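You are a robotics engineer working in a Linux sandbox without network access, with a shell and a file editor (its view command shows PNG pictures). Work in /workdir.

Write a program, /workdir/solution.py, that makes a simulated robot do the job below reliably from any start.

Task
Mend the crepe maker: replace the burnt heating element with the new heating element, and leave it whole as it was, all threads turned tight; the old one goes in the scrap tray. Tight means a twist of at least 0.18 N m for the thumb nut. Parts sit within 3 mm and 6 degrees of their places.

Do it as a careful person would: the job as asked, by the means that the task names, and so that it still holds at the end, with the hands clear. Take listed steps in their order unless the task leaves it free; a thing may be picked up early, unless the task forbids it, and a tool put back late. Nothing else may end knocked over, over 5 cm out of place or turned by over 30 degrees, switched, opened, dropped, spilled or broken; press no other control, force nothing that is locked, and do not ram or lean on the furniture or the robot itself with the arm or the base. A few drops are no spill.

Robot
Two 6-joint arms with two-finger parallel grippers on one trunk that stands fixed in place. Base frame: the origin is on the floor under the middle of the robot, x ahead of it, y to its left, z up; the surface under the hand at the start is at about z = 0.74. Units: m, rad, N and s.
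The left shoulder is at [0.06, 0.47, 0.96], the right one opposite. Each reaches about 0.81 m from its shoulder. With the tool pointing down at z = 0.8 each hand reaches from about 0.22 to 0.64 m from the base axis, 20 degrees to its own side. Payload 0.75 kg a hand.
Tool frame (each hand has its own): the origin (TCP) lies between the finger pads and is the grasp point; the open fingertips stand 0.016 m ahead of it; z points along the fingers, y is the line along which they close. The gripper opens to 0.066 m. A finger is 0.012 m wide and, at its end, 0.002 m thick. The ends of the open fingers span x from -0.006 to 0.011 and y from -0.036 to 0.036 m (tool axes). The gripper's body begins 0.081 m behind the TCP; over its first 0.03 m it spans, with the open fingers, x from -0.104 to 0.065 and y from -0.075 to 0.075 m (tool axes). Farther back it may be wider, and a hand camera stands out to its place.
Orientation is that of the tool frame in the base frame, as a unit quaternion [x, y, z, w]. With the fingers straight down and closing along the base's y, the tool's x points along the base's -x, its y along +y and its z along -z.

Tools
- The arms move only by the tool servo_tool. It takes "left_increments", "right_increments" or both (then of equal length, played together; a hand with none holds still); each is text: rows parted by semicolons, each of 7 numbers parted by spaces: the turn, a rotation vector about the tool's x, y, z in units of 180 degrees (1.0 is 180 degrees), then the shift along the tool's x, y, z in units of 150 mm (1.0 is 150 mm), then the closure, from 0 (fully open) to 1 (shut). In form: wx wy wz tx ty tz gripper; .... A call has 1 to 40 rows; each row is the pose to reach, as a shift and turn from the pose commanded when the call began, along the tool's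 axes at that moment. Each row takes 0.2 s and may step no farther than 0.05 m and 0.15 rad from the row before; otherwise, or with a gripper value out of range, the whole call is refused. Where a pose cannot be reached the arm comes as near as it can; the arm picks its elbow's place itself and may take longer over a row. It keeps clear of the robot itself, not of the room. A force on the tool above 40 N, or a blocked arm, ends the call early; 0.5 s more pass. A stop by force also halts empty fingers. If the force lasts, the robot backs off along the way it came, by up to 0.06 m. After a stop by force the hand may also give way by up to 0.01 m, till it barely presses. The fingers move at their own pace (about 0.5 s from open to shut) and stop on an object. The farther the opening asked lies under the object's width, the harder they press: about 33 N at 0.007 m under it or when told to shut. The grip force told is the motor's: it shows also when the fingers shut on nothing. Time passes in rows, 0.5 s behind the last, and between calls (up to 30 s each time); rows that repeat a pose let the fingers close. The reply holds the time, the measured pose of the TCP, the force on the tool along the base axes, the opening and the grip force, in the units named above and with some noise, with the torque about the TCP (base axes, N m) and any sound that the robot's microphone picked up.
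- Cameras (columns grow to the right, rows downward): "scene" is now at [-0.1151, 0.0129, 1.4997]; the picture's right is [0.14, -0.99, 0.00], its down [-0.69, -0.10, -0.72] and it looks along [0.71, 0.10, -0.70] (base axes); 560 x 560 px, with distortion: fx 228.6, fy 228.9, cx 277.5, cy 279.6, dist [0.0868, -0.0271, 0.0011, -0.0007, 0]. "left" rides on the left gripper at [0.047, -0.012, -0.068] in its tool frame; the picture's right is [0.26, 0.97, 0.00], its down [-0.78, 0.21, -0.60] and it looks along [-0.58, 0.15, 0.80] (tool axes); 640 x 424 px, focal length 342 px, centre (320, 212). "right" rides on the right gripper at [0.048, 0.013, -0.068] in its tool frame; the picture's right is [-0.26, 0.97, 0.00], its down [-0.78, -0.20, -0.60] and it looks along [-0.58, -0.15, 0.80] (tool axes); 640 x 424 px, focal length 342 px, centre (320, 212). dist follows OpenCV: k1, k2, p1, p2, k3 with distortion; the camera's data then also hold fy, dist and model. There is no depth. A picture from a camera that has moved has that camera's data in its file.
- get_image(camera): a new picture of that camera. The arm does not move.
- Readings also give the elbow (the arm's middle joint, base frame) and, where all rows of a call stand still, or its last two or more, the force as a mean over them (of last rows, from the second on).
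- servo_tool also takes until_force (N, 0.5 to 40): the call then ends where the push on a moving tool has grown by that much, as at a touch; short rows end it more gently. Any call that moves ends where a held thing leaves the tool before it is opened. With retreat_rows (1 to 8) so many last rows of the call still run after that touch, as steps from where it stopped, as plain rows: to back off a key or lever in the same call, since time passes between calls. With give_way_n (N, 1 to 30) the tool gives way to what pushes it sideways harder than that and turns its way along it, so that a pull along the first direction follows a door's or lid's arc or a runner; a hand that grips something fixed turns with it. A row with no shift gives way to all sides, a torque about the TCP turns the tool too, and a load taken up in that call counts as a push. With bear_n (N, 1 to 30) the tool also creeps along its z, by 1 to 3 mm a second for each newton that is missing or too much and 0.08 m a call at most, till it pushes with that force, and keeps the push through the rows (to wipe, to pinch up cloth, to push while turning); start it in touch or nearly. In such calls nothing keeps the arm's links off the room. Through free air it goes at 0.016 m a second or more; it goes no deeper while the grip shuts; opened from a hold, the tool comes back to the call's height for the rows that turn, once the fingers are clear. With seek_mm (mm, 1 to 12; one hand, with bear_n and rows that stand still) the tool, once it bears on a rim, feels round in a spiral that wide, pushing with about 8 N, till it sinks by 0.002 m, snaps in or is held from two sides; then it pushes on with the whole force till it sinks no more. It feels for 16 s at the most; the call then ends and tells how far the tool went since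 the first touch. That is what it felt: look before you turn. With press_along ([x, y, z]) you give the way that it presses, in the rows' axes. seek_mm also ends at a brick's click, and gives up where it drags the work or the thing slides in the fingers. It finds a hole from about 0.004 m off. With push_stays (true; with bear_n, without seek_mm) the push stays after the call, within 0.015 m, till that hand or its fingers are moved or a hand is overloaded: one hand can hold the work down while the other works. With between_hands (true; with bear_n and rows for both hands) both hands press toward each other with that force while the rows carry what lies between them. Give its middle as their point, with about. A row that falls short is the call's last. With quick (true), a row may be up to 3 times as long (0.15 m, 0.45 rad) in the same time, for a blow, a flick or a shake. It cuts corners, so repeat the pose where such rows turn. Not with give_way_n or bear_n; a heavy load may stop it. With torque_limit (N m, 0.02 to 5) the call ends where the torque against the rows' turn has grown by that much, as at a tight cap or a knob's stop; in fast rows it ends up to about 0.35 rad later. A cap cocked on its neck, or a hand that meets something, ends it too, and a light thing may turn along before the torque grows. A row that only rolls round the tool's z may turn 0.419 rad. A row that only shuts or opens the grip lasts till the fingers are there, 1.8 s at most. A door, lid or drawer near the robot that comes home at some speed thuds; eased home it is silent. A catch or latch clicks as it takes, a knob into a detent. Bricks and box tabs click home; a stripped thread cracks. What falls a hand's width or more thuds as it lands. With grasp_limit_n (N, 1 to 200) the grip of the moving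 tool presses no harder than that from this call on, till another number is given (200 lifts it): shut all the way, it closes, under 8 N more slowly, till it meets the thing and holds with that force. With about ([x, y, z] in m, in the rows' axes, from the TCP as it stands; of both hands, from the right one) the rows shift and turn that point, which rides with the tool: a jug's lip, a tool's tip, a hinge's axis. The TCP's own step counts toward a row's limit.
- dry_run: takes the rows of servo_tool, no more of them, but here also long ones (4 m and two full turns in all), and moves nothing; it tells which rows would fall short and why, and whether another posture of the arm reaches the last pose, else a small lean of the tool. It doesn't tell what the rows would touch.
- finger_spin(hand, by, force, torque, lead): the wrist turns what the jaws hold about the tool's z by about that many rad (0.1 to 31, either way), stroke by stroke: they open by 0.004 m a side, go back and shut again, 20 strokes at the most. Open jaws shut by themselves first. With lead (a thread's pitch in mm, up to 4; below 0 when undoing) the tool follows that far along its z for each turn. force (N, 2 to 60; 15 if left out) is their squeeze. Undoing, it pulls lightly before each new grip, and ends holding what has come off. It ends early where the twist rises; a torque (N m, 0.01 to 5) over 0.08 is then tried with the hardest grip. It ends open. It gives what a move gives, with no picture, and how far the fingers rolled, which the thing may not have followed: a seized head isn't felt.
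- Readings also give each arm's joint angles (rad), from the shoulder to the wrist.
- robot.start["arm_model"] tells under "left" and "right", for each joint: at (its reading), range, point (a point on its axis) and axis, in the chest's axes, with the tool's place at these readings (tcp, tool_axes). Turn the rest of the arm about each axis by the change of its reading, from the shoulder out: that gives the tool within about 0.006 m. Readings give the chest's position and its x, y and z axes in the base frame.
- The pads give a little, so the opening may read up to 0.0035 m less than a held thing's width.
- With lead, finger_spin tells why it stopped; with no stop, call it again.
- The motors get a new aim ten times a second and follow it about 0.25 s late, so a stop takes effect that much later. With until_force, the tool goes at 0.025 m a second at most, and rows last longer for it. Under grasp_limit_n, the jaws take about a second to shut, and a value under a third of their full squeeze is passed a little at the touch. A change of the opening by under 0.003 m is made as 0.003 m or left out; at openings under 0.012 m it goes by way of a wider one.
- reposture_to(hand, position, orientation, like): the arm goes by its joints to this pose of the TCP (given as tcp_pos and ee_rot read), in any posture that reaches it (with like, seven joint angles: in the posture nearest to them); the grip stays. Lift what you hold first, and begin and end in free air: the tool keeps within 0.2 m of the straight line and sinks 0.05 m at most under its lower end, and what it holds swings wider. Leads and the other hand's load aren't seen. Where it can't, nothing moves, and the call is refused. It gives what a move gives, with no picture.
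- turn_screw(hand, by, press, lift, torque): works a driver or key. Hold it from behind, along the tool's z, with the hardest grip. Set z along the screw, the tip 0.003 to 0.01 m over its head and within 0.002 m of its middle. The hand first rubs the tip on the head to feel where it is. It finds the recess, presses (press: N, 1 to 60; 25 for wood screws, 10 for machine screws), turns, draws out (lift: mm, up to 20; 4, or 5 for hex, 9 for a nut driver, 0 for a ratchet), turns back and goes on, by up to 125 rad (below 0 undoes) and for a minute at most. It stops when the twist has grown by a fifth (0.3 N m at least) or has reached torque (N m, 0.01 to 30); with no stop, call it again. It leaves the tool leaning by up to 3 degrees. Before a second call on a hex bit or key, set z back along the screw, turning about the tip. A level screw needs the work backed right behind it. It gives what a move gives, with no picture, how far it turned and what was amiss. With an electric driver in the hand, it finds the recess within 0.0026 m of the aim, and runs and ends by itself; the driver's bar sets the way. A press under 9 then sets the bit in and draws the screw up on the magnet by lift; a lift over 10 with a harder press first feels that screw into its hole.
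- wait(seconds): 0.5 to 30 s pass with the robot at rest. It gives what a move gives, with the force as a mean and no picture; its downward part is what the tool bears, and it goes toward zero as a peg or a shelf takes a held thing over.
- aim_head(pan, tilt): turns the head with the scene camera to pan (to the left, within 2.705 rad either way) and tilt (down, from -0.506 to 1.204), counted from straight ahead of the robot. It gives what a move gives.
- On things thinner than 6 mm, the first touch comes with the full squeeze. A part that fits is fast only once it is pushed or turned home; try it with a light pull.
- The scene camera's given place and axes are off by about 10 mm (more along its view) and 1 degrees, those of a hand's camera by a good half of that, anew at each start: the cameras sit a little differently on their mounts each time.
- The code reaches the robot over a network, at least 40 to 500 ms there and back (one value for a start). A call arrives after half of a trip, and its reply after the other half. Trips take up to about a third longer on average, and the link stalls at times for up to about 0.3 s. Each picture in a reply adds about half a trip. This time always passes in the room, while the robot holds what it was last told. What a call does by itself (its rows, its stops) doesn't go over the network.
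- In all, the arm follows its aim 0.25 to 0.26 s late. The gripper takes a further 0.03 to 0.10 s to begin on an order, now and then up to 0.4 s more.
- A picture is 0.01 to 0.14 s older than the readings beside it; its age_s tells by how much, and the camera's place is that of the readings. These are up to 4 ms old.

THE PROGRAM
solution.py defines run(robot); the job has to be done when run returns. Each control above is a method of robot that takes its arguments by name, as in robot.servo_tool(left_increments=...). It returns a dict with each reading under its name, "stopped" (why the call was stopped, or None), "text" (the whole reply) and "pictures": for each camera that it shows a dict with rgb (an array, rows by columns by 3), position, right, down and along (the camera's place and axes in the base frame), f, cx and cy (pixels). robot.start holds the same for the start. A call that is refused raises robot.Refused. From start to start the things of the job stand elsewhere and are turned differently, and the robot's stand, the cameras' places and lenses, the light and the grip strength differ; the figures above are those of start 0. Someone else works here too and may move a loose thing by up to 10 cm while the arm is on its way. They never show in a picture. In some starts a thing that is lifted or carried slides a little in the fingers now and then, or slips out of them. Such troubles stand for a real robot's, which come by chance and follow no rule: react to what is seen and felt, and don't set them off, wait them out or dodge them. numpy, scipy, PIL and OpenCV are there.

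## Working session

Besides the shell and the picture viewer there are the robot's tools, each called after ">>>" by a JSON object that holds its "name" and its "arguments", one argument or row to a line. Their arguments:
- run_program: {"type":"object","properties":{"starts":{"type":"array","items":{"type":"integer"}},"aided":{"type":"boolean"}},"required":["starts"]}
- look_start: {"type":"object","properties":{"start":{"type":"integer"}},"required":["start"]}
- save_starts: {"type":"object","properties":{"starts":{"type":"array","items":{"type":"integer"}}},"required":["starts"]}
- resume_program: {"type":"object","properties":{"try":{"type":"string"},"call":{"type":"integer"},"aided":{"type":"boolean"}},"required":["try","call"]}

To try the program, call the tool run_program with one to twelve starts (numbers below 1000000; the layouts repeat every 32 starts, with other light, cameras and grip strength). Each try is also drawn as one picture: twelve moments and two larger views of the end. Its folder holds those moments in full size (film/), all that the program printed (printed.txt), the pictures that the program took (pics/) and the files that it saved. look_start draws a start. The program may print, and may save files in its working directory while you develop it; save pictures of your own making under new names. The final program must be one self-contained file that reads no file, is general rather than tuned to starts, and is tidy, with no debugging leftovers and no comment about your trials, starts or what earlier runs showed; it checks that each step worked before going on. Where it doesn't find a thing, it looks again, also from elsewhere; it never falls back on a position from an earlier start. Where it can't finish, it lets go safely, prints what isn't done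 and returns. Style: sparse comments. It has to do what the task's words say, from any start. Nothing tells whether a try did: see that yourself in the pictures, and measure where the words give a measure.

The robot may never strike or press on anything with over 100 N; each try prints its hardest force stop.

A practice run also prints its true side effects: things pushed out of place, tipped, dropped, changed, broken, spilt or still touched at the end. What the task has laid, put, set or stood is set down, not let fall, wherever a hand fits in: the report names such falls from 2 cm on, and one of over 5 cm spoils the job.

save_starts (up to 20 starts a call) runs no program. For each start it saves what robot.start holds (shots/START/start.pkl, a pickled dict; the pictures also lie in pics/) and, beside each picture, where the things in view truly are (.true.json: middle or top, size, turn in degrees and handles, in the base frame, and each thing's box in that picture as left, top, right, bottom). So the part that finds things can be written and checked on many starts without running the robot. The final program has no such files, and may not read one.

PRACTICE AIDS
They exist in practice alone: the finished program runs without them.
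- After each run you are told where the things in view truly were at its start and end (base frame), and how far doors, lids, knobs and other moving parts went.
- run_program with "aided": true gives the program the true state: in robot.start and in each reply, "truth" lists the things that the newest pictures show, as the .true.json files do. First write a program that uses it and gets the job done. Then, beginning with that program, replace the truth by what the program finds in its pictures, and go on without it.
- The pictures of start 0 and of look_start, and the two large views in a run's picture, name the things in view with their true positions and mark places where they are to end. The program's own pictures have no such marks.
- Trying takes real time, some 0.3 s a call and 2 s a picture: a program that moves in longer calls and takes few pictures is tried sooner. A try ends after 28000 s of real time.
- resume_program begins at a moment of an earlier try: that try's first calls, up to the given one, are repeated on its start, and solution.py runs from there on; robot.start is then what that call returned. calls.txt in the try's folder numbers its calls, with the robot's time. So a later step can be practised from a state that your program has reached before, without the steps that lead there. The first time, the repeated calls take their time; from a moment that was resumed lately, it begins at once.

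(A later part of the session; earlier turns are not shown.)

```bash
cd /workdir/dev; cat src/60_handling*
```

```text
# ---------------------------------------------------------------- taking and putting

LEANS = (0.4, 0.55, 0.72, 0.1)
ALONG_BAR = (0, 0.03, -0.03, 0.065, -0.065)
SWIVEL, RIM = np.array([(0, -80, 12.5), (0, 72, 4.2)]) * MM


class Handling(Looking):
    hemmed_in = None

    def attach(self, arm, part, pose):
        arm.load, arm.carried, arm.span = part, inv(arm.camera(arm.q)) @ pose, arm.opening
        part.fitted = False

    def take(self, arm, part, grip, spare=1.0):
        """Grips a part, in its seat or where it lies, at the tool pose grip in the part's frame."""
        self.alone(arm)
        arm.grip = closure(opening_for(max(part.span(grip), 0.018), spare))
        arm.swing(part.pose @ grip @ up(-0.042), CLEAR)
        for last in (False, False, True):
            pic = self.see(arm, need=part.fitted)
            if part.fitted:
                part.pose = self.seat(part)
            if not self.spot(arm, pic, part, *((TRACKED, 18) if part.fitted else (LYING, 40))):
                self.lose(part, 'where it was')
            miss = twist(inv(part.pose @ grip) @ arm.pose)
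            if last or (norm(miss[:2]) < 0.006 and norm(miss[3:]) < 0.12):
                break
            arm.line(part.pose @ grip @ up(-0.038))
        part.astray = not part.fitted
        arm.approach(part.pose @ grip)
        arm.fingers(0)
        if not arm.holds(part.span(grip)):
            raise Trouble('the fingers missed the %s' % part.name)
        self.attach(arm, part, part.pose)

    def lift(self, arm, height=0.03):
        arm.line(up(height) @ arm.pose, step=0.012)
        self.see(arm)

    def take_up(self, arm, part, grip, spare):
        """Takes and lifts a part that lies loose; one that sits badly in the fingers is set back."""
        self.take(arm, part, grip, spare)
        self.lift(arm)
        x, _, z = apply(inv(arm.pose) @ arm.load_pose @ grip, PAD) - PAD
        if abs(x) > 0.013 or z > 0.002 + 0.28 * part.size[2]:
            self.let_go(arm)
            raise Trouble('the %s sat badly in the fingers' % part.name)

    def carry(self, arm, P):
        """Swings the load to the pose P, high enough to pass over the maker."""
        hang = max(arm.placing(Q)[2, 3] - arm.load.shape.cloud(Q)[:, 2].min() for Q in (arm.load_pose, P))
        arm.swing(arm.placing(P), max(CLEAR, TABLE + 0.14 + hang))

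    def release(self, arm):
        part = arm.load
        part.pose, part.astray, arm.load = arm.load_pose, True, None
        arm.fingers(opening_for(arm.opening))
        arm.line(arm.pose @ up(-0.035))

    def put(self, arm, place):
        part = arm.load
        self.carry(arm, up(0.016) @ place)
        if arm.read('force')[2] > 14:
            raise Trouble('the %s has come down on something' % part.name)
        self.see(arm)
        arm.line(arm.placing(up(0.0005) @ place), step=0.006, free=False)
        self.release(arm)
        if tilt_of(place) < 0.01 and self.spot(arm, arm.look(), part, guess=place):
            part.pose = part.on_top(part.pose)

    def lay(self, arm, places):
        """Puts what a hand holds down at the first of the places that it reaches."""
        grip = inv(arm.load_pose) @ arm.pose
        for spare, place in ((s, P) for s in (0.8, 0.2) for P in places):
            over = self.holdable(arm, arm.load, up(0.005) @ place, grip, spare)
            if over is not None:
                return self.put(arm, up(-0.005) @ over)
        raise Trouble('there is no place within reach for the %s' % arm.load.name)

    def let_go(self, *arms):
        """Lowers what the hands hold till it is borne, wherever that is, and opens them."""
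        goals = {arm: arm.pose for arm in arms}
        for _ in range(35):
            if min(apply(arm.pose, PAD)[2] for arm in arms) < TABLE + 0.008:
                break
            goals = {arm: up(-0.007) @ T for arm, T in goals.items()}
            if not all(arm.reaches(T, spare=-0.3) for arm, T in goals.items()):
                break
            self.rig.play({arm: arm.path([T]) for arm, T in goals.items()})
            if any((arm.pose - T)[2, 3] > (0.005 if arm.read('force')[2] > 10 else 0.015) for arm, T in goals.items()):
                break
        self.rig.ease(*arms)
        for arm in arms:
            self.release(arm)

    def pick(self, arm, part, grips, spare):
        """Takes a part from where it lies with the first of the grips that the arm can use."""
        for grip in grips:
            pose = self.holdable(arm, part, part.pose, grip, spare)
            if pose is not None:
                part.pose = pose
                self.take_up(arm, part, grip, 2 * spare)
                return True
        return False

    def transfer(self, part, places):
        """Brings a part to one of the places or, where no grip serves at both ends, a stage nearer."""
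        for spare in (1.0, 0.3):
            grips = {arm: [G for G in part.grips if any(self.grips_at(arm, part, P, [G], spare) for P in places)]
                     for arm in self.arms}
            for arm in self.arms:
                if self.pick(arm, part, grips[arm], spare):
                    return self.lay(arm, places)
            for giver, taker in ((a, b) for a in self.arms for b in self.arms if grips[b]):
                if self.hand_over(part, giver, taker, grips[taker], spare):
                    return
        self.resettle(part, places[0], self.pinches(part))

    def tray_places(self):
        """Poses of an element that lies flat in the tray, those nearest to its middle first."""
        if self.tray.astray:
            self.search(self.tray)
        shifts = sorted(((x, y, 0.004) for x in (0, -0.012, 0.012) for y in (0, -0.012, 0.012)), key=norm)
        return [self.tray.pose @ tf(shift) @ rz(yaw) @ tf((0, 0.006, 0))
                for shift in shifts for yaw in np.arange(24) * np.pi / 12]

    def hand_over(self, part, giver, taker, wanted, spare):
        """Lays a part where the taker can use one of the grips that it wants: in the tray if the table has no room."""
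        usable = self.grips_at(giver, part, part.pose, None, spare)
        near = part.pose[:2, 3] if giver is taker else (self.table.low[0] + 0.13, -0.06)
        yaws = np.array([-90, -120, 180, -150, -60, 150, -30, 90, 120, 0][:10 // len(part.turns) or 1]) * DEG
        gap, overhang = 0.01 + 0.01 * spare, 0.02 * (spare < 0.5)
        places = list(self.free_places(part.foot, near, yaws, self.footprints(part), gap, overhang, 0.25))
        if part is self.new and usable and giver is not taker and spare < 0.5:
            places += self.tray_places()
        for P in places if usable else ():
            grips = self.grips_at(giver, part, P, usable, spare + 0.2)
            if grips and self.grips_at(taker, part, P, wanted, spare + 0.4):
                self.pick(giver, part, grips, spare)
                self.lay(giver, [P])
                return True
        return False

    def stow(self, part):
        """Sees to it that a part lies at its park."""
        for _ in range(6):
            self.ready(part)
            misses = [norm(apply(part.pose @ turn - part.park, part.foot)).max() for turn in part.turns]
            if min(misses) < 0.025 and self.grips_at(self.left, part, part.pose, part.upright, 0.1):
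                return
            self.plan_parks(part)
            self.transfer(part, [part.park])
        raise Trouble('the %s cannot be laid aside' % part.name)

    # parts that have fallen

    def ready(self, part):
        """Finds a part that has gone astray, and sets it upright if it has tumbled."""
        for _ in range(6):
            if part.astray:
                self.search(part)
            if not part.tumbled(part.pose):
                return
            if part.shape is not ELEMENT:
                self.resettle(part, part.park, self.turnings(part, part.pose), self.pinches(part))
            elif not self.turn_over(part):
                self.resettle(part, part.park, self.pinches(part))
        raise Trouble('the %s cannot be set upright' % part.name)

    def turnings(self, part, pose):
        """Ways to turn a tumbled part a stage toward upright: its pose, the grip, and the attitude to let it go in."""
        if part.shape is ELEMENT:
            return [(pose, ry(np.pi) @ tips(SWIVEL * (1, 1, -1), np.pi / 2, 0.7) @ up(0.006), rx(-1.22))]
        if part is self.bar:
            return [(pose, tf(part.middle) @ rx(-np.pi / 2) @ tips((x, 0, 0), yaw, pitch), rx(0.84))
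                    for x in ALONG_BAR for pitch in (0, 0.3, -0.3, 0.6) for yaw in (0, np.pi)]
        tilt = tilt_of(pose)
        excess = tilt - np.pi / 2 * (tilt > 2)
        leans = [(a, b) for a in LEANS for b in LEANS if -0.1 < excess - a - b < 0.33]
        return [(P, tf(part.middle) @ ry(-tilt) @ T @ up(0.003 * (tilt < 2)), ry(tilt - before - after))
                for before, after in sorted(leans, key=lambda ab: abs(excess - sum(ab))) for P in part.variants(pose)
                for T in (tips((0, 0, 0), 0, -before), tips((0, 0, 0), np.pi, before))]

    def pinches(self, part):
        """Ways to get a part out of a tight place, from any side, and to set it down the same way up."""
        frames = [(P, flat(*apply(P, part.heart + shift * X), np.arctan2(-x, y)) @ rx(np.arcsin(z)))
                  for shift in (ALONG_BAR if part is self.bar else [0]) for P in part.variants(part.pose)
                  for x, y, z in P[:3, :3].T[part.size < (0.03 if part.tumbled(P) else 0.05)] if abs(z) < 0.75]
        if part.shape is NUT and len(frames) < 6:
            frames += [(frames[0][0], flat(*part.centre, yaw)) for yaw in np.arange(12) * np.pi / 12]
        return [(P, inv(P) @ frame @ rx(roll) @ tips((0, 0, 0), yaw, pitch) @ up(0.0025), part.rest(P))
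                for roll in (0, 0.3, -0.3) for pitch in (0, 0.35, -0.35, 0.7, -0.7, 1.0)
                for P, frame in frames for yaw in (0, np.pi)]

    def handy(self, part, pose, spare):
        """Whether a part that lies at this pose can be taken on from there."""
        if not part.tumbled(pose):
            return any(self.grips_at(arm, part, pose, None, spare) for arm in self.arms)
        return any(self.can(arm, P @ grip, spare, self.things(part), opening_for(part.span(grip)))
                   for P, grip, _ in self.turnings(part, pose)[:24] for arm in self.arms)

    def open_places(self, part, goal, gap, overhang):
        """A choice of free places all over the table, most of them near the goal."""
        yaws = np.arange(12) * np.pi / 6
        places = list(self.free_places(part.foot, goal[:2, 3], yaws, self.footprints(part), gap, overhang, 0.9))
        return [places[int(k)] for k in np.geomspace(1, len(places), 300) - 1] if places else []

    def turn_over(self, part):
        """Takes an element that lies on its back by the ends of its block, and stands it aslant on its rim.
        The block swivels between the fingers as the hand comes down."""
        pose, grip, _ = self.turnings(part, part.pose)[0]
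        things, opening, way = self.things(part), opening_for(part.span(grip)), []
        for slant, pitch in ((70, 70), (58, 70), (45, 64), (30, 52), (15, 40), (0, 28)):
            S = tf((0, 0.0004 * slant, 0)) @ tf(RIM) @ rx(-slant * DEG) @ tf(-RIM)
            way.append(tips(apply(S, SWIVEL), -np.pi / 2, -pitch * DEG) @ up(0.006))
        for arm, spare in ((arm, spare) for spare in (0.7, 0.25) for arm in self.arms):
            if not self.can(arm, pose @ grip, spare, things, opening):
                continue
            for P in self.open_places(part, part.park, 0.02, -0.02):
                if all(self.can(arm, P @ T, spare, things, opening) for T in way) and self.handy(part, P, spare):
                    self.take_up(arm, part, grip, spare)
                    self.carry(arm, up(0.02) @ P @ way[0] @ inv(arm.pose) @ arm.load_pose)
                    say('turn over', mmdeg(P), arm.q)
                    arm.line(*(up(0.002) @ P @ T for T in way[1:]), step=0.012, free=False)
                    arm.carried = inv(arm.camera(arm.q)) @ P
                    say('turned', arm.read('force'), arm.opening)
                    self.let_go(arm)
                    return True
        return False

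    def resettle(self, part, goal, *choices):
        """Takes a part in the first of the ways that will do, and sets it down in the open, toward a goal."""
        things = self.things(part)
        leeways = (0.7, 0.02, -0.02), (0.25, 0.02, -0.02), (0.1, 0.008, 0.02 * (part.shape is not NUT))
        for ways, (spare, gap, overhang) in ((ways, leeway) for ways in choices for leeway in leeways):
            places = self.open_places(part, goal, gap, overhang)
            for arm, (pose, grip, attitude) in ((arm, way) for arm in self.arms for way in ways):
                if not self.can(arm, pose @ grip, spare, things, opening_for(max(part.span(grip), 0.018), spare)):
                    continue
                opening = opening_for(part.span(grip))
                held, rest = part.grounded(attitude), part.grounded(part.rest(attitude))
                held = up(MM + np.clip(-apply(held @ grip, finger_points(opening))[:, 2].min(), 0, 0.007)) @ held
                for P in places:
                    if (self.can(arm, P @ held @ grip, spare + 0.2, things, opening)
                            and self.handy(part, P @ rest, spare + 0.3)):
                        part.pose = pose
                        self.take_up(arm, part, grip, spare)
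                        return self.put(arm, P @ held)
        self.hemmed_in, part.astray = part, True
        raise Trouble('the %s is out of reach' % part.name)


# ---------------------------------------------------------------- fitting parts over pins

class Fitting(Handling):
    """holes names, for each arm at work, the point of the load that has to pass over a pin."""

    def borne(self, holes):
        """The pose of a load that is held by one hand or by two."""
        if len(holes) == 1:
            return next(iter(holes)).load_pose
        a, b = (apply(arm.load_pose, holes[arm]) for arm in self.arms)
        x = unit(b - a)
        P = flat(*(a + b) / 2, np.arctan2(x[1], x[0])) @ ry(-np.arcsin(x[2]))
        return P @ tf(-sum(holes.values()) / 2)

    def bring(self, holes, *places, step=0.006, free=True):
        P, way = self.borne(holes), []
        for A, B in zip((P,) + places, places):
            move = twist(inv(A) @ B)
            n = int(max(norm(move[:3]) / step, norm(move[3:]) / 0.05)) + 1
            way += [blend(A, B, k / n) @ inv(P) for k in range(1, n + 1)]
        self.rig.move({arm: arm.checked([arm.solve(D @ arm.pose) for D in way]) for arm in holes}, free)

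    def offset(self, arm, hole):
        """How far a hole of the load is from its place, along the maker's axes."""
        return apply(inv(self.seat(arm.load)) @ arm.load_pose, hole) - hole

    def shoulder_step(self, arm, hole, height):
        """The step of the shoulder alone that lowers a hole to a height over its place."""
        depth = max(0.0, self.offset(arm, hole)[2] - height)
        return np.eye(6)[1] * arm.joint_steps(apply(arm.load_pose, hole), -depth * Z)[1]

    def sink(self, holes, height):
        self.rig.move({arm: arm.nudged(self.shoulder_step(arm, hole, height)) for arm, hole in holes.items()})
        for arm in holes:
            self.see(arm)
        log('sunk', [np.round((self.offset(arm, hole)) * 1e3, 1) for arm, hole in holes.items()], [arm.read('force') for arm in holes])
        return max(self.offset(arm, hole)[2] for arm, hole in holes.items())

    def aim_at(self, holes, mouth, oriented):
        """Hovers just over the pins' tips, and turns the wrists till the shoulders need only sink."""
        for _ in range(5):
            for arm in holes:
                self.see(arm, need=True)
            misses = {arm: mouth * Z - self.offset(arm, hole) for arm, hole in holes.items()}
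            along, steps = np.mean([miss[0] for miss in misses.values()]), {}
            for arm, hole in holes.items():
                shift = self.rig.anchor[:3, :3] @ (along, *misses[arm][1:])
                turn = wrap(yaw_of(self.rig.anchor) - yaw_of(arm.load_pose)) if oriented else None
                step = arm.joint_steps(apply(arm.load_pose, hole), shift, turn)
                step[1] *= 1 + 2 * MM / shift[2] if shift[2] < -3.2 * MM else 0
                steps[arm] = step * (np.abs(step) > [1, 0, 1, 2.2e-3, 2.2e-3, 5e-3])
            log('aim', [np.round(m * 1e3, 1) for m in misses.values()], [np.round(s * 1e3, 1) for s in steps.values()])
            if not np.any(list(steps.values())):
                return
            self.rig.move({arm: arm.nudged(step) for arm, step in steps.items()})

    def feel_round(self, holes, radius, oriented):
        """Circles with the wrists while the load bears on the pins."""
        t = np.arange(1, 19) / 18
        spiral = np.c_[np.cos(16 * t), np.sin(16 * t), 0 * t, np.sin(11 * t) / 0.09] * (radius * t)[:, None]
        path, aims = np.vstack([spiral, np.zeros(4)]), {}
        for arm, hole in holes.items():
            start, point = arm.joints_of(arm.aim), apply(arm.load_pose, hole)
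            steps = [arm.joint_steps(point, p[:3], p[3] if oriented else None) * (0, 0, 0, 1, 1, 1) for p in path]
            aims[arm] = [forward(arm.side, start + step) for step in steps]
        self.rig.move(aims)

    def slip_on(self, holes, mouth, oriented=False, deep=False):
        """Lowers the load till its holes have passed the tips of their pins, at the height mouth over its seat."""
        part = next(iter(holes)).load

        def passes(depth):
            return (self.sink(holes, mouth - depth) < mouth - 0.002
                    and (not deep or self.sink(holes, mouth - 0.011) < mouth - 0.006))

        for attempt in range(4):
            seat = self.seat(part)
            if part.shape is NUT:
                seat = flat(*seat[:3, 3], yaw_of(self.borne(holes)))
            self.bring(holes, up(mouth + 0.008) @ seat, free=attempt == 0)
            self.aim_at(holes, mouth, oriented)
            if passes(0.005):
                return
            self.feel_round(holes, (3 + attempt) * MM, oriented)
            if passes(0.0035):
                return
        raise Trouble('the %s does not go on' % part.name)

    def offer(self, part, seat, mouth):
        """Carries a part with the left hand to over its pins."""
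        arm = self.left
        self.ready(part)
        grips = [G for G in part.upright if self.can(arm, seat @ G, 0.5)]
        if not self.pick(arm, part, grips, 0.3):
            self.stow(part)
            if not self.pick(arm, part, grips, 0.1):
                raise Trouble('the %s is out of reach' % part.name)
        self.carry(arm, up(mouth + 0.02) @ seat)
        self.see(arm, need=True)
        if tilt_of(inv(arm.load_pose) @ arm.pose) < np.pi - 0.12:
            raise Trouble('the %s is askew in the fingers' % part.name)

    def leave_seated(self, arm):
        part = arm.load
        self.rig.ease(arm)
        self.release(arm)
        part.fitted, part.astray = True, False
        self.check_seated(arm, part)

    def check_seated(self, arm, part):
        pic = self.see(arm)
        fit = find(pic, part.shape, self.seat(part), TRACKED * (1, 1, 1, 3, 3, 3), [(HOUSING, self.rig.anchor)])
        P = inv(self.seat(part)) @ pic.pose @ fit.T
        spot = part.spot * (-arm.side, 1, 1)
        say('seated', part.name, '%.2f' % fit.share, mmdeg(P), np.round((apply(P, spot) - spot) * 1e3, 1))
        miss = apply(P, spot) - spot
        if fit.share < 0.55 or norm(miss[:2]) > 0.005 or not -0.005 < miss[2] < 0.0035 or norm(rotvec(P)) > 8 * DEG:
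            part.pose = pic.pose @ fit.T
            self.lose(part, 'down in its seat')

    def look_up(self, part):
        """Finds a part that has gone astray, which may have dropped into its seat."""
        if part.astray:
            self.search(part)
            x, y, z = apply(inv(self.seat(part)) @ part.pose, part.middle) - part.middle
            height = 0.017 if part.shape is NUT else 0.003
            part.fitted = np.hypot(x, y) < 0.005 and abs(z) < height and tilt_of(part.pose) < 0.15
```

```bash
cd /workdir/dev; cat src/70_job*; cat src/90_run*
```

```text
# ---------------------------------------------------------------- the job

EAR = 0.13
PLUG_MOUTH, BAR_MOUTHS, PLATE_MOUTH = 11 * MM, (23.5 * MM, 11.5 * MM), 19.5 * MM
OVER_STUDS = 0.07


def ears(M):
    return apply(M, [(-EAR, 0, 0), (EAR, 0, 0)])


def towed(M, g, goal):
    """The poses that the maker takes while its ear on the side g is drawn straight to goal."""
    ear, tail, way = apply(M, (g * EAR, 0, 0)), apply(M, (-g * 0.2, 0, 0)), []
    for p in np.linspace(ear, goal, int(norm(goal - ear) / 0.012) + 2)[1:]:
        ahead = unit(p - tail)
        tail = p - (0.2 + EAR) * ahead
        way.append(flat(*(p - EAR * ahead), np.arctan2(g * ahead[1], g * ahead[0])))
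    return way


class Job(Nuts):
    def prepare(self):
        for arm in self.arms:
            arm.grip = 0.0
        self.rig.move({arm: arm.route(down((0.36, 0.42 * arm.side, 0.97))) for arm in self.arms}, free=True)
        for arm in self.arms:
            for x, y in ((0.3, 0.3), (0.34, 0.55), (0.25, 0.45)):
                if arm.find_mount():
                    break
                arm.swing(down((x, y * arm.side, 0.97), 0.6 * arm.side))
        self.find_maker()
        self.home = self.rig.anchor
        self.survey(self.new, self.tray)

    # sliding the maker

    def tow_plan(self, goal, futile, spare):
        """Which hand is to take which ear, how, and where to draw it, to bring the maker nearer to goal."""
        M = self.rig.anchor
        room = self.room_beside(self.footprints()[1:])
        least = min(room[cells(apply(P, MAKER_FOOT))].min() for P in (M, goal))
        misses = dict(zip((-1, 1), ears(goal) - ears(M)))
        for share, g in ((s, g) for s in (1, 0.7, 0.4) for g in sorted(misses, key=lambda g: -norm(misses[g]))):
            end = apply(M, (g * EAR, 0, 0)) + share * misses[g]
            way = towed(M, g, end)
            foot = np.array([apply(P, MAKER_FOOT) for P in way])
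            if (norm(share * misses[g]) < 0.014 or room[cells(foot)].min() < min(least - 0.004, 0.008)
                    or not self.table.over(foot, 0.05).all()):
                continue
            for pitch, arm in ((p, arm) for p in np.arange(0, 0.65, 0.1) for arm in self.arms):
                x = g * (EAR - 0.012 * pitch * (g != arm.side))
                grip = tips((x, 0, 0.106), np.pi * (arm.side < 0), pitch) @ up(0.007)
                first, last = M @ grip, way[-1] @ grip
                if (arm, g) not in futile and arm.reaches(first, raised(first), last, raised(last), spare=spare):
                    return arm, g, grip, end
        return None

    def tow(self, arm, g, grip, end):
        self.alone(arm)
        arm.grip = closure(0.056)
        arm.swing(self.rig.anchor @ grip @ up(-0.045), CLEAR)
        self.see(arm, need=True)
        M = self.rig.anchor
        arm.approach(M @ grip)
        arm.fingers(0)
        if not arm.holds(0.0355):
            raise Trouble('the fingers missed the ear of the plate')
        way = [up(0.002) @ P @ grip for P in towed(M, g, end)]
        pull = 16 * unit(end - apply(M, (g * EAR, 0, 0))) + 3 * Z
        joints = [arm.braced(T, pull * min(1, k / 4)) for k, T in enumerate(way + way[-1:] * 2, 1)]
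        if self.rig.play({arm: arm.checked(joints)}) and norm(np.array(arm.read('force'))) < 33:
            short = (way[-1] - arm.pose)[:3, 3] * (1, 1, 0)
            self.rig.play({arm: [tf(short * t) @ arm.aim for t in (0.4, 0.8, 1.1)]})
        say('tow', arm.name, g, '%.0f' % (tilt_of(grip) / DEG), np.round((way[-1] - arm.pose)[:3, 3] * 1e3), arm.read('force'), arm.opening)
        self.rig.ease(arm)
        arm.fingers(0.056)
        self.rig.set_anchor(towed(M, g, np.r_[apply(arm.pose, PAD)[:2], TABLE])[-1])
        arm.line(arm.pose @ up(-0.045))
        target = apply(self.rig.anchor, (0.06 * g, 0, 0.1))
        if not (self.face(arm, target, 0.27) and self.see(arm, moved=True).maker_seen):
            self.find_maker()

    def off_by(self, goal):
        return norm(ears(goal) - ears(self.rig.anchor)).max()

    def slide(self, goal, good_enough):
        futile = []
        for _ in range(7):
            log('slide', mmdeg(self.rig.anchor), mmdeg(goal))
            if good_enough():
                return
            plan, before = self.tow_plan(goal, futile, 0.7) or self.tow_plan(goal, futile, 0.35), self.rig.anchor
            if plan is None:
                return
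            self.tow(*plan)
            if self.off_by(before) < 0.008:
                futile.append(plan[:2])

    def draw_near(self):
        """Slides the maker to where the left hand reaches all of it from above and both hands reach its handles."""
        if not self.workable(self.rig.anchor, 0.8):
            bench = self.bench()
            if bench is None:
                raise Trouble('there is no room to work on the maker')
            self.slide(bench, lambda: self.off_by(bench) < 0.06 and self.workable(self.rig.anchor, 0.8))
            self.survey()
        self.plan_parks()
        for distance, turn in ((0.3, 0.0), (0.2, 0.5)):
            if self.face(self.right, apply(self.rig.anchor, (0.1, 0, 0.1)), distance, turn):
                self.see(self.right)

    def make_room(self, part):
        """Slides the maker away from a part that lies too close to it to be taken."""
        M = self.rig.anchor
        x, y, z = apply(inv(M), part.centre)
        way = -np.sign(x) * X if abs(x) - 0.03 > abs(y) else -np.sign(y) * Y
        goal = M @ tf(0.045 * way)
        if self.plate.fitted and z < 0.08 and max(abs(x), abs(y)) < 0.26:
            self.slide(goal, lambda: self.off_by(goal) < 0.02)

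    def slide_back(self):
        self.slide(self.home, lambda: self.off_by(self.home) < 0.03)
        if self.off_by(self.home) >= 0.05:
            raise Trouble('the maker is not back where it stood')

    # the plate

    @property
    def holes(self):
        return {arm: np.array([-arm.side * EAR, 0, 0.031]) for arm in self.arms}

    def handle_grips(self, other_end):
        """For each hand, how it can hold the plate both where it is and at the other end, or None."""
        plate = self.plate
        if plate.astray:
            self.search(plate)
            self.rest(*self.arms)
        if plate.fitted:
            plate.pose = self.seat(plate)
        plate.pose = plate.pose @ rz(np.pi * (plate.pose[1, 0] > 0))
        options = {arm: [self.handle_grip(arm, plate.pose, other_end, spare=s) for s in (1.0, 0.6, 0.2)]
                   for arm in self.arms}
        return {arm: next((G for G in options[arm] if G is not None), None) for arm in self.arms[::-1]}

    def drag_plate(self):
        """Slides the plate over the table to its park, with whichever hand reaches it."""
        plate = self.plate
        for arm, grip in self.handle_grips(plate.park).items():
            if grip is not None:
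                self.take(arm, plate, grip)
                over = up(max(0.0, plate.pose[2, 3] - TABLE) + MM) @ plate.park
                arm.line(arm.placing(over), step=0.01)
                return self.let_go(arm)
        raise Trouble('the plate is out of reach')

    def take_plate(self, other_end):
        """Takes the plate by both handles, each hand after its own look."""
        plate, seen = self.plate, {}
        if any(grip is None for grip in self.handle_grips(other_end).values()) and not plate.fitted:
            self.drag_plate()
        for arm, grip in self.handle_grips(other_end).items():
            if grip is None:
                raise Trouble('a handle of the plate is out of reach')
            arm.grip = 0.0
            over = plate.pose @ grip @ up(-0.035)
            arm.swing(over @ up(-0.035 * arm.reaches(over @ up(-0.035))), CLEAR)
            for hover in (arm.line, arm.settle):
                pic = self.see(arm, need=plate.fitted)
                if plate.fitted:
                    plate.pose = self.seat(plate)
                elif not self.spot(arm, pic, plate, reach=40):
                    self.lose(plate, 'where it was')
                hover(plate.pose @ grip @ up(-0.021))
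            arm.approach(plate.pose @ grip)
            seen[arm] = plate.pose
        self.rig.play({arm: [0.0] for arm in self.arms})
        if not all(arm.holds(plate.width) for arm in self.arms):
            raise Trouble('the fingers missed a handle of the plate')
        for arm in self.arms:
            self.attach(arm, plate, seen[arm])

    def carry_plate(self, place, hover):
        """Lifts the plate over the studs, carries it and brings it down to hover over a place."""
        P, top = self.borne(self.holes), self.seat(self.plate)[2, 3] + OVER_STUDS
        if P[2, 3] < top - 0.01:
            self.bring(self.holes, up(0.022) @ P)
        for Q, step in ((flat(*P[:2, 3], top, yaw_of(P)), 0.018), (flat(*place[:2, 3], top, yaw_of(place)), 0.022),
                        (up(hover) @ place, 0.018)):
            self.bring(self.holes, Q, step=step)
            for arm in self.arms:
                self.see(arm)
            log('plate', mmdeg(self.borne(self.holes)), [arm.read('force') for arm in self.arms])

    def leave_plate(self, place):
        self.bring(self.holes, up(-0.002) @ place, free=False)
        self.plate.pose = self.borne(self.holes)
        log('plate down', mmdeg(inv(place) @ self.plate.pose), [arm.read('force') for arm in self.arms])
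        self.rig.ease(*self.arms)
        for arm in self.arms:
            arm.load = None
        self.rig.play({arm: [OPEN] for arm in self.arms})
        self.rig.move({arm: arm.path([arm.pose @ up(-0.04)]) for arm in self.arms}, free=True)

    def park_plate(self):
        plate = self.plate
        self.carry_plate(plate.park, 0.014)
        self.leave_plate(plate.park)
        plate.astray = not self.spot(self.left, self.left.look(), plate)

    def plate_off(self):
        if self.plate.fitted and not self.workable(self.rig.anchor, 0.4):
            self.draw_near()
        self.take_plate(self.plate.park)
        self.park_plate()

    def plate_on(self):
        plate = self.plate
        self.take_plate(self.seat(plate))
        self.carry_plate(self.seat(plate), PLATE_MOUTH + 0.022)
        self.slip_on(self.holes, PLATE_MOUTH, deep=True)
        self.leave_plate(self.seat(plate))
        plate.fitted, plate.astray = True, False
        for arm in self.arms:
            self.check_seated(arm, plate)

    # the inside

    def remove(self, part):
        """Takes a part out of the maker and lays it aside."""
        arm = self.left
        self.look_up(part)
        if part.fitted:
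            self.plan_parks()
            if part.shape is NUT:
                self.unscrew(part)
            else:
                part.pose = self.seat(part)
                self.take(arm, part, part.grips[0])
                if part is self.old:
                    self.unplug()
                arm.line(up(0.03) @ arm.pose, step=0.008, free=False)
                self.lift(arm, 0.02)
            self.lay(arm, [part.park])
        self.stow(part)

    def unplug(self):
        arm, P = self.left, self.left.pose
        for force in (12, 20, 28, 36, 44, 52):
            self.rig.move({arm: [blend(arm.aim, arm.pressing(P, force * Z), t) for t in (0.5, 1)]})
            say('pull', force, arm.read('force'), np.round((arm.pose - P)[:3, 3] * 1e3, 1))
            if (arm.pose - P)[2, 3] > 0.005:
                return
        raise Trouble('the burnt element does not come out')

    def plug_in(self):
        arm, new = self.left, self.new
        self.offer(new, self.seat(new), PLUG_MOUTH + 0.01)
        self.slip_on({arm: new.spot}, PLUG_MOUTH, oriented=True)
        P, gap = arm.placing(self.seat(new)), np.inf
        for force in (8, 16, 24, 30, 35):
            self.rig.play({arm: [blend(arm.aim, arm.pressing(P, -force * Z), t) for t in (0.33, 0.66, 1)]})
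            self.see(arm)
            say('push', force, arm.read('force'), np.round(self.offset(arm, new.spot) * 1e3, 1), extra(self.rig.now))
            before, gap = gap, self.offset(arm, new.spot)[2]
            if force > 20 and before - 0.7 * MM < gap < 3.5 * MM:
                return self.leave_seated(arm)
        raise Trouble('the new element does not go home')

    def bar_on(self):
        arm, bar = self.left, self.bar
        self.offer(bar, self.seat(bar), BAR_MOUTHS[0])
        for mouth in BAR_MOUTHS:
            self.slip_on({arm: ORIGIN}, mouth, oriented=True)
        self.bring({arm: ORIGIN}, up(-MM) @ self.seat(bar), free=False)
        self.leave_seated(arm)

    def screw_on(self, nut):
        self.look_up(nut)
        if not nut.fitted:
            self.perch(nut)
        self.tighten(nut)

    def scrap(self):
        for _ in range(5):
            self.search(self.tray)
            self.ready(self.old)
            inside = apply(inv(self.tray.pose) @ self.old.pose, np.vstack([hoops(76), patch(20, -88, -62)]))
            say('in tray', np.abs(inside).max(0))
            if np.all(np.abs(inside) < (0.109, 0.109, 0.016)):
                return
            self.transfer(self.old, self.tray_places())
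        raise Trouble('the burnt element does not lie inside the tray')

    def steps(self):
        left, right, inner = self.nuts
        return [('find the maker and the parts', self.prepare),
                ('draw the maker within reach', self.draw_near),
                ('lay the new element ready', lambda: self.stow(self.new)),
                ('take the left thumb nut off', lambda: self.remove(left)),
                ('take the right thumb nut off', lambda: self.remove(right)),
                ('lift the plate off', self.plate_off),
                ('take the inner thumb nut off', lambda: self.remove(inner)),
                ('take the clamp bar off', lambda: self.remove(self.bar)),
                ('pull the burnt element out', lambda: self.remove(self.old)),
                ('plug the new element in', self.plug_in),
                ('put the clamp bar back', self.bar_on),
                ('screw the inner thumb nut tight', lambda: self.screw_on(inner)),
                ('put the plate back', self.plate_on),
                ('screw the left thumb nut tight', lambda: self.screw_on(left)),
                ('screw the right thumb nut tight', lambda: self.screw_on(right)),
                ('lay the burnt element in the scrap tray', self.scrap),
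                ('slide the maker back', self.slide_back)]

    # mishaps

    def set_down(self, arms):
        """Puts what the hands hold down at its park or, failing that, where it is."""
        part = arms[0].load
        try:
            if len(arms) == 2:
                return self.park_plate()
            if part is not self.plate:
                if arms[0].pose[2, 3] < CLEAR - 0.03:
                    self.lift(arms[0])
                P = arms[0].load_pose
                taken = self.footprints() + [apply(P, part.foot)]
                free = self.free_places(part.foot, P[:2, 3], np.arange(6) * np.pi / 3, taken, 0.015)
                return self.lay(arms[0], [part.park] * int(norm((P - part.park)[:2, 3]) > 0.04) + list(free)[:300:3])
        except Trouble as trouble:
            print(trouble)
        if any(arm.load for arm in arms):
            self.let_go(*(arm for arm in arms if arm.load))

    def clear_hands(self):
        """Stops pressing, sets down what is held, and lifts the hands clear."""
        self.rig.ease(*self.arms)
        for arm in self.arms:
            if not arm.load and arm.grip == 1 and arm.opening > 0.004:
                arm.fingers(arm.opening + 0.014)
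            if not arm.load and arm.pose[2, 3] < CLEAR - 0.01:
                back = arm.pose @ up(-0.03 * arm.reaches(arm.pose @ up(-0.03)))
                self.rig.play({arm: arm.path([back, arm.above(back, CLEAR)])})
        holders = [arm for arm in self.arms if arm.load]
        if holders:
            self.set_down(holders)

    def recover(self):
        self.clear_hands()
        part, self.hemmed_in = self.hemmed_in, None
        if part:
            self.make_room(part)
        if self.maker_missed:
            self.find_maker()
            if self.plate.fitted and self.old.fitted:
                self.draw_near()

    def retire(self):
        self.clear_hands()
        self.rest(*self.arms)


def run(robot):
    job = Job(robot)

    def attempt(name, step, tries):
        for count in range(tries):
            try:
                if count:
                    job.recover()
                step()
                return True
            except (Trouble, ValueError, robot.Refused) as trouble:
                print('%s: %s' % (name, trouble))
        return False

    steps = job.steps()
    while steps and attempt(*steps[0], tries=6):
        steps.pop(0)
    undone = [name for name, _ in steps]
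    if not attempt('take the hands away', job.retire, tries=3):
        undone.append('take the hands away')
    print('Not done: ' + '; '.join(undone) if undone else 'Done.')
```

```bash
cd /workdir/dev; cat src/40_arm.py src/45_table.py
```

```text
# ---------------------------------------------------------------- the robot

class Trouble(Exception):
    pass


FRICTION = np.array([5, 9, 7, 4, 3, 6]) * 1e-3
SLACK = np.array([0, 20, 0, 0, 0, 6]) * 1e-3
STIFFNESS = np.array([75, 180, 180, 50, 130, 20])
ARM_DOUBT = [0.02, 0.012, 0.018, 0.05, 0.04, 0.05] + [0.7 * MM] * 3 + [0.2 * DEG] * 3
OPEN = 0.066


def closure(opening):
    return float(np.clip(1 - opening / OPEN, 0, 1))


class Rig:
    def __init__(self, robot):
        self.robot, self.now = robot, robot.start
        self.state = np.zeros(24)
        self.doubt = np.diag(np.square(ARM_DOUBT * 2 + [0] * 6))
        self.anchor = np.eye(4)
        self.left, self.right = Arm(self, 'left', 0), Arm(self, 'right', 12)

    def call(self, tool, **arguments):
        self.now = {**self.now, **getattr(self.robot, tool)(**arguments)}
        return self.now

    def set_anchor(self, T):
        """Takes a thing that stands level at a known height, somewhere near T, as the mark to learn from."""
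        self.anchor = flat(*T[:2, 3], TABLE, yaw_of(T))
        self.doubt[24:], self.doubt[:, 24:] = 0, 0
        self.doubt[24:, 24:] = np.diag(np.square([0.05, 0.05, 0.5 * MM, 0.1 * DEG, 0.1 * DEG, 0.3]))

    def picture(self, camera):
        return Picture(self.call('get_image', camera=camera)['pictures'][camera])

    def play(self, aims, free=False, **options):
        """Plays a list of commanded poses and finger openings for each arm. False if it was cut short."""
        count = max(len(steps) for steps in aims.values())
        aims = {arm: arm.script(steps, count) for arm, steps in aims.items()}
        for k in range(0, count, 40):
            before = {arm: arm.q for arm in aims}
            rows = {arm.name + '_increments': arm.rows(path[k:k + 40]) for arm, path in aims.items()}
            reply = self.call('servo_tool', **rows, **options)
            cut = bool(reply['stopped']) or 'out of reach' in reply['text']
            for arm, path in aims.items():
                arm.aim = path[k:k + 40][-1][0]
                if cut:
                    arm.aim = arm.read_pose()
                elif free and k + 40 >= count:
                    arm.rebase(before[arm])
            lost = [part for part in map(Arm.lost_load, aims) if part]
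            if lost:
                raise Trouble('the %s has slipped out of the fingers' % lost[0].name)
            if cut:
                return False
        return True

    def move(self, aims, free=False):
        if not self.play(aims, free):
            raise Trouble('a move was cut short (%s)' % (self.now['stopped'] or 'out of reach'))

    def ease(self, *arms):
        """Stops pressing."""
        self.play({arm: [blend(arm.aim, arm.read_pose(), t) for t in (0.5, 1)] for arm in arms})


class Arm:
    """One arm. Poses are true ones: what the joints read, corrected by what the camera has shown."""

    def __init__(self, rig, name, first):
        self.rig, self.name, self.side, self.first = rig, name, SIDE[name], first
        self.aim = self.read_pose()
        self.grip = closure(self.opening)
        self.mount = MOUNT[name]
        self.way = np.zeros(6)
        self.load, self.carried, self.span = None, np.eye(4), 0.0
        self.views = 0

    @property
    def error(self):
        """Offsets of the six joints and of the camera's mount."""
        return self.rig.state[self.first:self.first + 12]

    def read(self, what):
        return self.rig.now[self.name + '_' + what]

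    def read_pose(self):
        return tf(self.read('tcp_pos'), Rotation.from_quat(self.read('ee_rot')).as_rotvec())

    @property
    def opening(self):
        return self.read('opening')

    def joints_of(self, T):
        q = inverse(self.side, T)
        read = np.delete(self.read('joint angles'), 2)
        return q if np.abs(q - read).max() < 0.1 else read

    @property
    def q(self):
        return self.joints_of(self.read_pose())

    def true(self, q):
        return forward(self.side, q + self.error[:6])

    @property
    def pose(self):
        return self.true(self.q)

    @property
    def load_pose(self):
        return self.camera(self.q) @ self.carried

    def placing(self, P):
        """The tool pose that brings the load to the pose P."""
        return P @ inv(self.load_pose) @ self.pose

    def solve(self, T):
        return inverse(self.side, T) - self.error[:6]

    def reaches(self, *poses, spare=0.0):
        q, margin = np.array([self.solve(T) for T in poses]), spare * np.array([0.1, 0.1, 0.45, 0.1, 0.1, 0.1])
        return bool(np.all(q > LOW + margin) and np.all(q < HIGH - margin))

    def holds(self, width):
        return abs(self.opening - width) < 0.0045

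    def lost_load(self):
        part = self.load
        if part and self.grip == 1 and self.opening < self.span - 0.006:
            part.pose, part.astray, self.load = self.load_pose, True, None
            return part
        return None

    def sag(self, q):
        """How far the joints have to be led to bear the load."""
        return jacobian(self.side, q)[2] * self.load.weight / STIFFNESS if self.load and self.load.weight else 0.0

    def lead(self):
        return self.joints_of(self.aim) - self.q - self.sag(self.q)

    def rebase(self, before):
        """After a move through free air the command can only be a friction's breadth from the joints."""
        q, lead = self.q, np.clip(self.lead(), -1.4 * FRICTION, 1.4 * FRICTION)
        self.aim = forward(self.side, q + self.sag(q) + np.where(np.abs(q - before) > 0.012, self.way * FRICTION, lead))

    def script(self, steps, count):
        aim, out = self.aim, []
        for step in steps:
            if np.ndim(step):
                aim = step
            else:
                self.grip = closure(step)
            out.append((aim, self.grip))
        return out + out[-1:] * (count - len(out))

    def rows(self, script):
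        back = inv(self.aim)
        return '; '.join(' '.join('%.6f' % v for v in (*rotvec(back @ T) / np.pi, *(back @ T)[:3, 3] / 0.15, grip))
                         for T, grip in script)

    def aims(self, joints):
        """Commands that lead each joint by its friction, so that the tool follows the path."""
        q, lead, out = self.q, np.clip(self.lead(), -2 * FRICTION, 2 * FRICTION), []
        for target in joints:
            moves = np.abs(target - q) > 2.5e-3
            self.way = np.where(moves, np.sign(target - q), self.way)
            lead = np.where(moves, self.way * FRICTION, lead)
            q = np.where(moves, target, q)
            out.append(forward(self.side, q + lead + self.sag(q)))
        return out

    def straight(self, A, B, step):
        move = twist(inv(A) @ B)
        n = int(max(norm(move[:3]) / step, norm(move[3:]) / 0.1)) + 1
        return [self.solve(blend(A, B, k / n)) for k in range(1, n + 1)]

    def arc(self, A, B):
        """Joints from pose A to pose B: straight for a load if the arm can, else an arc that never dips below both.
        A long roll is made first, by itself."""
        a, b = self.solve(A), self.solve(B)
        n = int(max(np.abs(b - a)[:5].max() / 0.09, norm((B - A)[:3, 3]) / 0.03)) + 1
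        excess = b[5] - a[5] - np.clip(b[5] - a[5], -0.06 * n - 0.3, 0.06 * n + 0.3)
        rolls = int(np.ceil(abs(excess) / 0.39))
        joints = [a + np.eye(6)[5] * excess * k / rolls for k in range(rolls + 1)] if rolls else []
        a = a + np.eye(6)[5] * excess
        middle = apply(inv(self.pose) @ self.load_pose, self.load.middle) if self.load else np.zeros(3)
        for n in range(n, 99):
            poses = [self.true(a + (b - a) * k / n) for k in range(n + 1)]
            line = np.linspace(apply(poses[0], middle), apply(B, middle), n + 1)
            direct = [tf(p - apply(T, middle)) @ T for p, T in zip(line, poses)]
            if self.load and self.reaches(*direct, spare=-0.3):
                poses = direct
            else:
                poses = [self.above(T, min(A[2, 3], B[2, 3])) for T in poses]
            steps = np.array([twist(inv(S) @ T) for S, T in zip(poses, poses[1:])])
            if norm(steps[:, :3]).max() < 0.033 and norm(steps[:, 3:]).max() < 0.115:
                break
        return joints + [self.solve(T) for T in poses[1:]]

    def checked(self, joints):
        if np.isnan(joints).any() or (np.abs(np.clip(joints[-1], LOW, HIGH) - joints[-1]) > 0.1).any():
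            raise Trouble('a pose is out of reach of the %s arm' % self.name)
        return self.aims(joints)

    def eased(self, joints):
        """Slows a fast path at its end, so that the arm does not run past it."""
        last = joints[-1] - ([self.q] + joints)[-2]
        fast = np.abs(last[:5]).max() > 0.028
        return self.checked(joints[:-1] + [joints[-1] - last * k for k in ((0.5, 0.17, 0) if fast else [0])])

    def path(self, poses, step=0.02):
        return self.eased([q for A, B in zip([self.pose] + list(poses), poses) for q in self.straight(A, B, step)])

    def above(self, T, height):
        """The pose T raised to a height, or as far as the arm reaches."""
        poses = (up(share * max(0, height - T[2, 3])) @ T for share in (1, 0.85, 0.7, 0.5, 0.25))
        return next((P for P in poses if self.reaches(P, spare=-0.3)), T)

    def route(self, T, height=0.0):
        """Up, across with the tool no lower than height, and down."""
        A, B = self.above(self.pose, height), self.above(T, height)
        self.checked([self.solve(A), self.solve(B)])
        return self.eased(self.straight(self.pose, A, 0.03) * int(height > self.pose[2, 3]) + self.arc(A, B)
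                          + self.straight(B, T, 0.03) * int(height > T[2, 3]))

    def swing(self, T, height=0.0):
        self.rig.move({self: self.route(T, height)}, free=True)

    def line(self, *poses, step=0.02, free=True):
        self.rig.move({self: self.path(poses, step)}, free)

    def fingers(self, opening):
        self.rig.play({self: [opening]})

    def joint_steps(self, point, shift, turn=None):
        """Steps of the shoulder and the wrist that shift a point held by the hand and turn it about the vertical."""
        J = jacobian(self.side, self.q + self.error[:6])
        J = np.vstack([J[:3] + np.cross(J[3:].T, point - self.pose[:3, 3]).T, J[5]])
        used, wanted = ([1, 3, 4], shift) if turn is None else ([1, 3, 4, 5], np.r_[shift, turn])
        steps = np.zeros(6)
        steps[used] = np.linalg.solve(J[:len(used), used], wanted)
        return steps

    def nudged(self, steps):
        """Commands for small steps of single joints; one that turns back first takes up its slack."""
        way = np.where(steps != 0, np.sign(steps), self.way)
        start, self.way = self.joints_of(self.aim) + (way - self.way) / 2 * SLACK, way
        n = int(np.abs(steps).max() / 0.012) + 1
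        return [forward(self.side, start + steps * k / n) for k in range(1, n + 1)]

    def braced(self, T, force):
        """The joints to command so that the tool stands at T while it exerts a force."""
        q = self.solve(T)
        return q + jacobian(self.side, q)[:3].T @ force / STIFFNESS

    def pressing(self, T, force):
        return forward(self.side, self.braced(T, force))

    def settle(self, T, tolerance=1.8 * MM):
        for _ in range(2):
            miss = (self.pose - T)[:3, 3]
            if norm(miss) < tolerance:
                return
            if miss[2] > 4 * MM and self.read('force')[2] > 12:
                raise Trouble('the fingers have come down on something')
            self.line(T)

    def approach(self, T):
        """Lines up with the pose T and goes there along the fingers."""
        x, y, z = apply(inv(T), self.pose[:3, 3])
        if np.hypot(x, y) > 6 * MM:
            self.line(T @ up(z), step=0.012)
        self.line(*[T @ up(max(z, -0.025))] * int(np.hypot(x, y) > 3 * MM), T, step=0.012)
        self.settle(T)

    # the camera

    def camera(self, q):
        return self.true(q) @ tf(self.error[6:9], self.error[9:]) @ self.mount

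    def look(self, mask=True):
        pic = self.rig.picture(self.name)
        pic.q = self.q
        pic.pose = self.camera(pic.q)
        if mask:
            mask_fingers(pic, self.mount, self.opening)
        return pic

    def view(self, target, distance, yaw, pitch=0.0, row=0.25):
        """The tool pose that shows a point above the middle of the picture."""
        T = down((0, 0, 0), yaw, pitch)
        return tf(np.asarray(target) - apply(T @ self.mount, unit(np.array([0, -row, 1])) * distance)) @ T

    def find_mount(self):
        """Finds where the camera sits, from the fingers' outline at two openings."""
        prior, spread = inv(MOUNT[self.name]), np.array([4 * MM] * 3 + [0.4 * DEG] * 3)
        stiff = np.diag(spread ** -2)
        for opening in (OPEN, 0.036):
            self.fingers(opening)
            pic, shape = self.look(mask=False), fingers_shape(self.opening)
            starts = swing(pic, shape, prior, zooms=(0.88, 0.94, 1, 1.06, 1.12), keep=8) if opening == OPEN else [prior]
            fit = max((refine(pic, shape, T, stiff, prior=prior) for T in starts), key=lambda f: f.count)
            log('mount %.2f' % fit.share, mmdeg(MOUNT[self.name] @ fit.T))
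            if fit.share < 0.8:
                self.fingers(OPEN)
                return False
            prior, stiff = fit.T, stiff + fit.info
        self.mount = inv(prior)
        self.fingers(OPEN)
        return True

    def learn(self, pic, fit, creep=0.0):
        """Kalman update of the arms' offsets and the anchor's pose from a view of the anchor."""
        rig = self.rig
        P, joints = rig.doubt, np.arange(6) + self.first
        P[joints, joints] += 0.7e-3 ** 2
        P[[24, 25, 29], [24, 25, 29]] += np.square([1, 1, 6]) * creep ** 2
        state, anchor = rig.state, rig.anchor

        def residual(x):
            rig.state = state + x[:24]
            return twist(inv(fit.T) @ inv(self.camera(pic.q)) @ anchor @ tf(x[24:27], x[27:]))

        R = 4 * np.linalg.inv(fit.info + np.eye(6)) + np.diag(np.square([0.2 * MM] * 3 + [0.1 * DEG] * 3))
        x = np.zeros(30)
        for _ in range(2):
            r = residual(x)
            H = np.array([(residual(x + 1e-5 * e) - r) / 1e-5 for e in np.eye(30)]).T
            K = P @ H.T @ np.linalg.inv(H @ P @ H.T + R)
            x = K @ (H @ x - r)
        rig.state, rig.anchor = state + x[:24], anchor @ tf(x[24:27], x[27:])
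        rig.doubt = P - K @ H @ P
        self.views += 1
        pic.pose = self.camera(pic.q)


# ---------------------------------------------------------------- the table, from the scene camera

CELL = 0.005
GRID = np.stack(np.meshgrid(np.arange(0.1, 1.1, CELL), np.arange(-1.1, 1.1, CELL), [TABLE], indexing='ij'), -1)[:, :, 0]


def cells(P):
    index = np.round((P[..., :2] - GRID[0, 0, :2]) / CELL).astype(int)
    return np.clip(index[..., 0], 0, GRID.shape[0] - 1), np.clip(index[..., 1], 0, GRID.shape[1] - 1)


def distances(mask):
    return np.minimum(cv2.distanceTransform((~mask).astype(np.uint8), cv2.DIST_L2, 5), 1000) * CELL


def opened(mask, width):
    kernel = cv2.getStructuringElement(cv2.MORPH_ELLIPSE, (int(width / CELL) | 1,) * 2)
    return cv2.morphologyEx(mask.astype(np.uint8), cv2.MORPH_OPEN, kernel) > 0


def stretch(flags, index):
    """The first and last index of the unbroken run of true flags round an index."""
    gaps = np.flatnonzero(~flags)
    return gaps[gaps < index].max(initial=-1) + 1, gaps[gaps > index].min(initial=len(flags)) - 1


class Table:
    """A top view of the table: its edges, the red tray, grey rings, and how far each place is from other things."""

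    def __init__(self, pic, known, M):
        uv = pic.pixel(GRID)
        r, g, b = cv2.split(np.log(cv2.GaussianBlur(pic.sample(uv, pic.rgb).astype(np.float32), (0, 0), 0.7) + 3))
        hidden = np.zeros(g.shape, np.uint8)
        for points in known:
            shadow = np.array(cells(pic.on_level(pic.pixel(points), TABLE))[::-1]).T
            cv2.fillConvexPoly(hidden, cv2.convexHull(shadow), 1)
        hidden = distances(hidden > 0) < 0.025
        beside = ~hidden & (np.abs(GRID[..., :2] - M[:2, 3]) < (0.08, 0.5)).all(-1)
        self.light, self.grey, red = (c - np.median(c[beside]) for c in (g, b - r, r - g))
        wood = (np.abs(self.grey) < 0.25) & (np.abs(red) < 0.15) & (self.light > -0.8) & pic.usable(uv)
        red = opened(red > 0.45, 0.03)
        hidden |= distances(red) < 0.035
        other = opened(~(wood | hidden), 0.06)
        i, j = cells(M[:3, 3])
        front = stretch(other[:, j - 80:j + 80].mean(1) < 0.4, i - 20)[0]
        right, left = stretch(other[front + 6:front + 46].mean(0) < 0.6, j)
        self.low, self.high = GRID[front + 1, right + 1, :2], GRID[-1, left - 1, :2]
        top = distances(~self.over(GRID)) > 0.03
        self.room = distances(opened(other & top, 0.05))
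        self.bare = top & ~hidden
        self.tray = self.find_tray(red & top)

    def over(self, P, overhang=0.0):
        return ((P[..., :2] > self.low - overhang) & (P[..., :2] < self.high + overhang)).all(-1)

    def find_tray(self, red):
        blobs = [b for b in cv2.findContours(red.astype(np.uint8), cv2.RETR_EXTERNAL, cv2.CHAIN_APPROX_NONE)[0]
                 if 0.025 < cv2.contourArea(b) * CELL ** 2 < 0.08]
        if not blobs:
            return None
        (j, i), _, angle = cv2.minAreaRect(max(blobs, key=cv2.contourArea))
        return flat(*GRID[round(i) - 2, round(j)], wrap(-4 * angle * DEG) / 4)

    def rings(self):
        """Likely poses of an element: a thin grey ring on bare wood, with a light block on it."""
        r = np.hypot(*np.mgrid[-20:21, -20:21]) * CELL / MM
        ring, around = np.abs(r - 72) < 5, (np.abs(r - 72) > 12) & (r < 96)
        grey = np.clip(self.grey, -0.1, 0.3)
        score = cv2.filter2D(grey, -1, ring / ring.sum() - 1.5 * around / around.sum()) * self.bare
        peaks = np.argwhere((score == cv2.dilate(score, np.ones((21, 21)))) & (score > 0.05))
        block, poses = cv2.GaussianBlur(grey * (self.light > -0.15), (0, 0), 2.5), []
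        for i, j in sorted(peaks, key=lambda k: -score[tuple(k)])[:3]:
            options = np.array([flat(*GRID[i, j], yaw) for yaw in np.arange(0, 360, 5) * DEG])
            poses.append(options[block[cells(options[:, :3] @ (0, -0.075, 0, 1) + 0.008 * X)].argmax()])
        return poses
```

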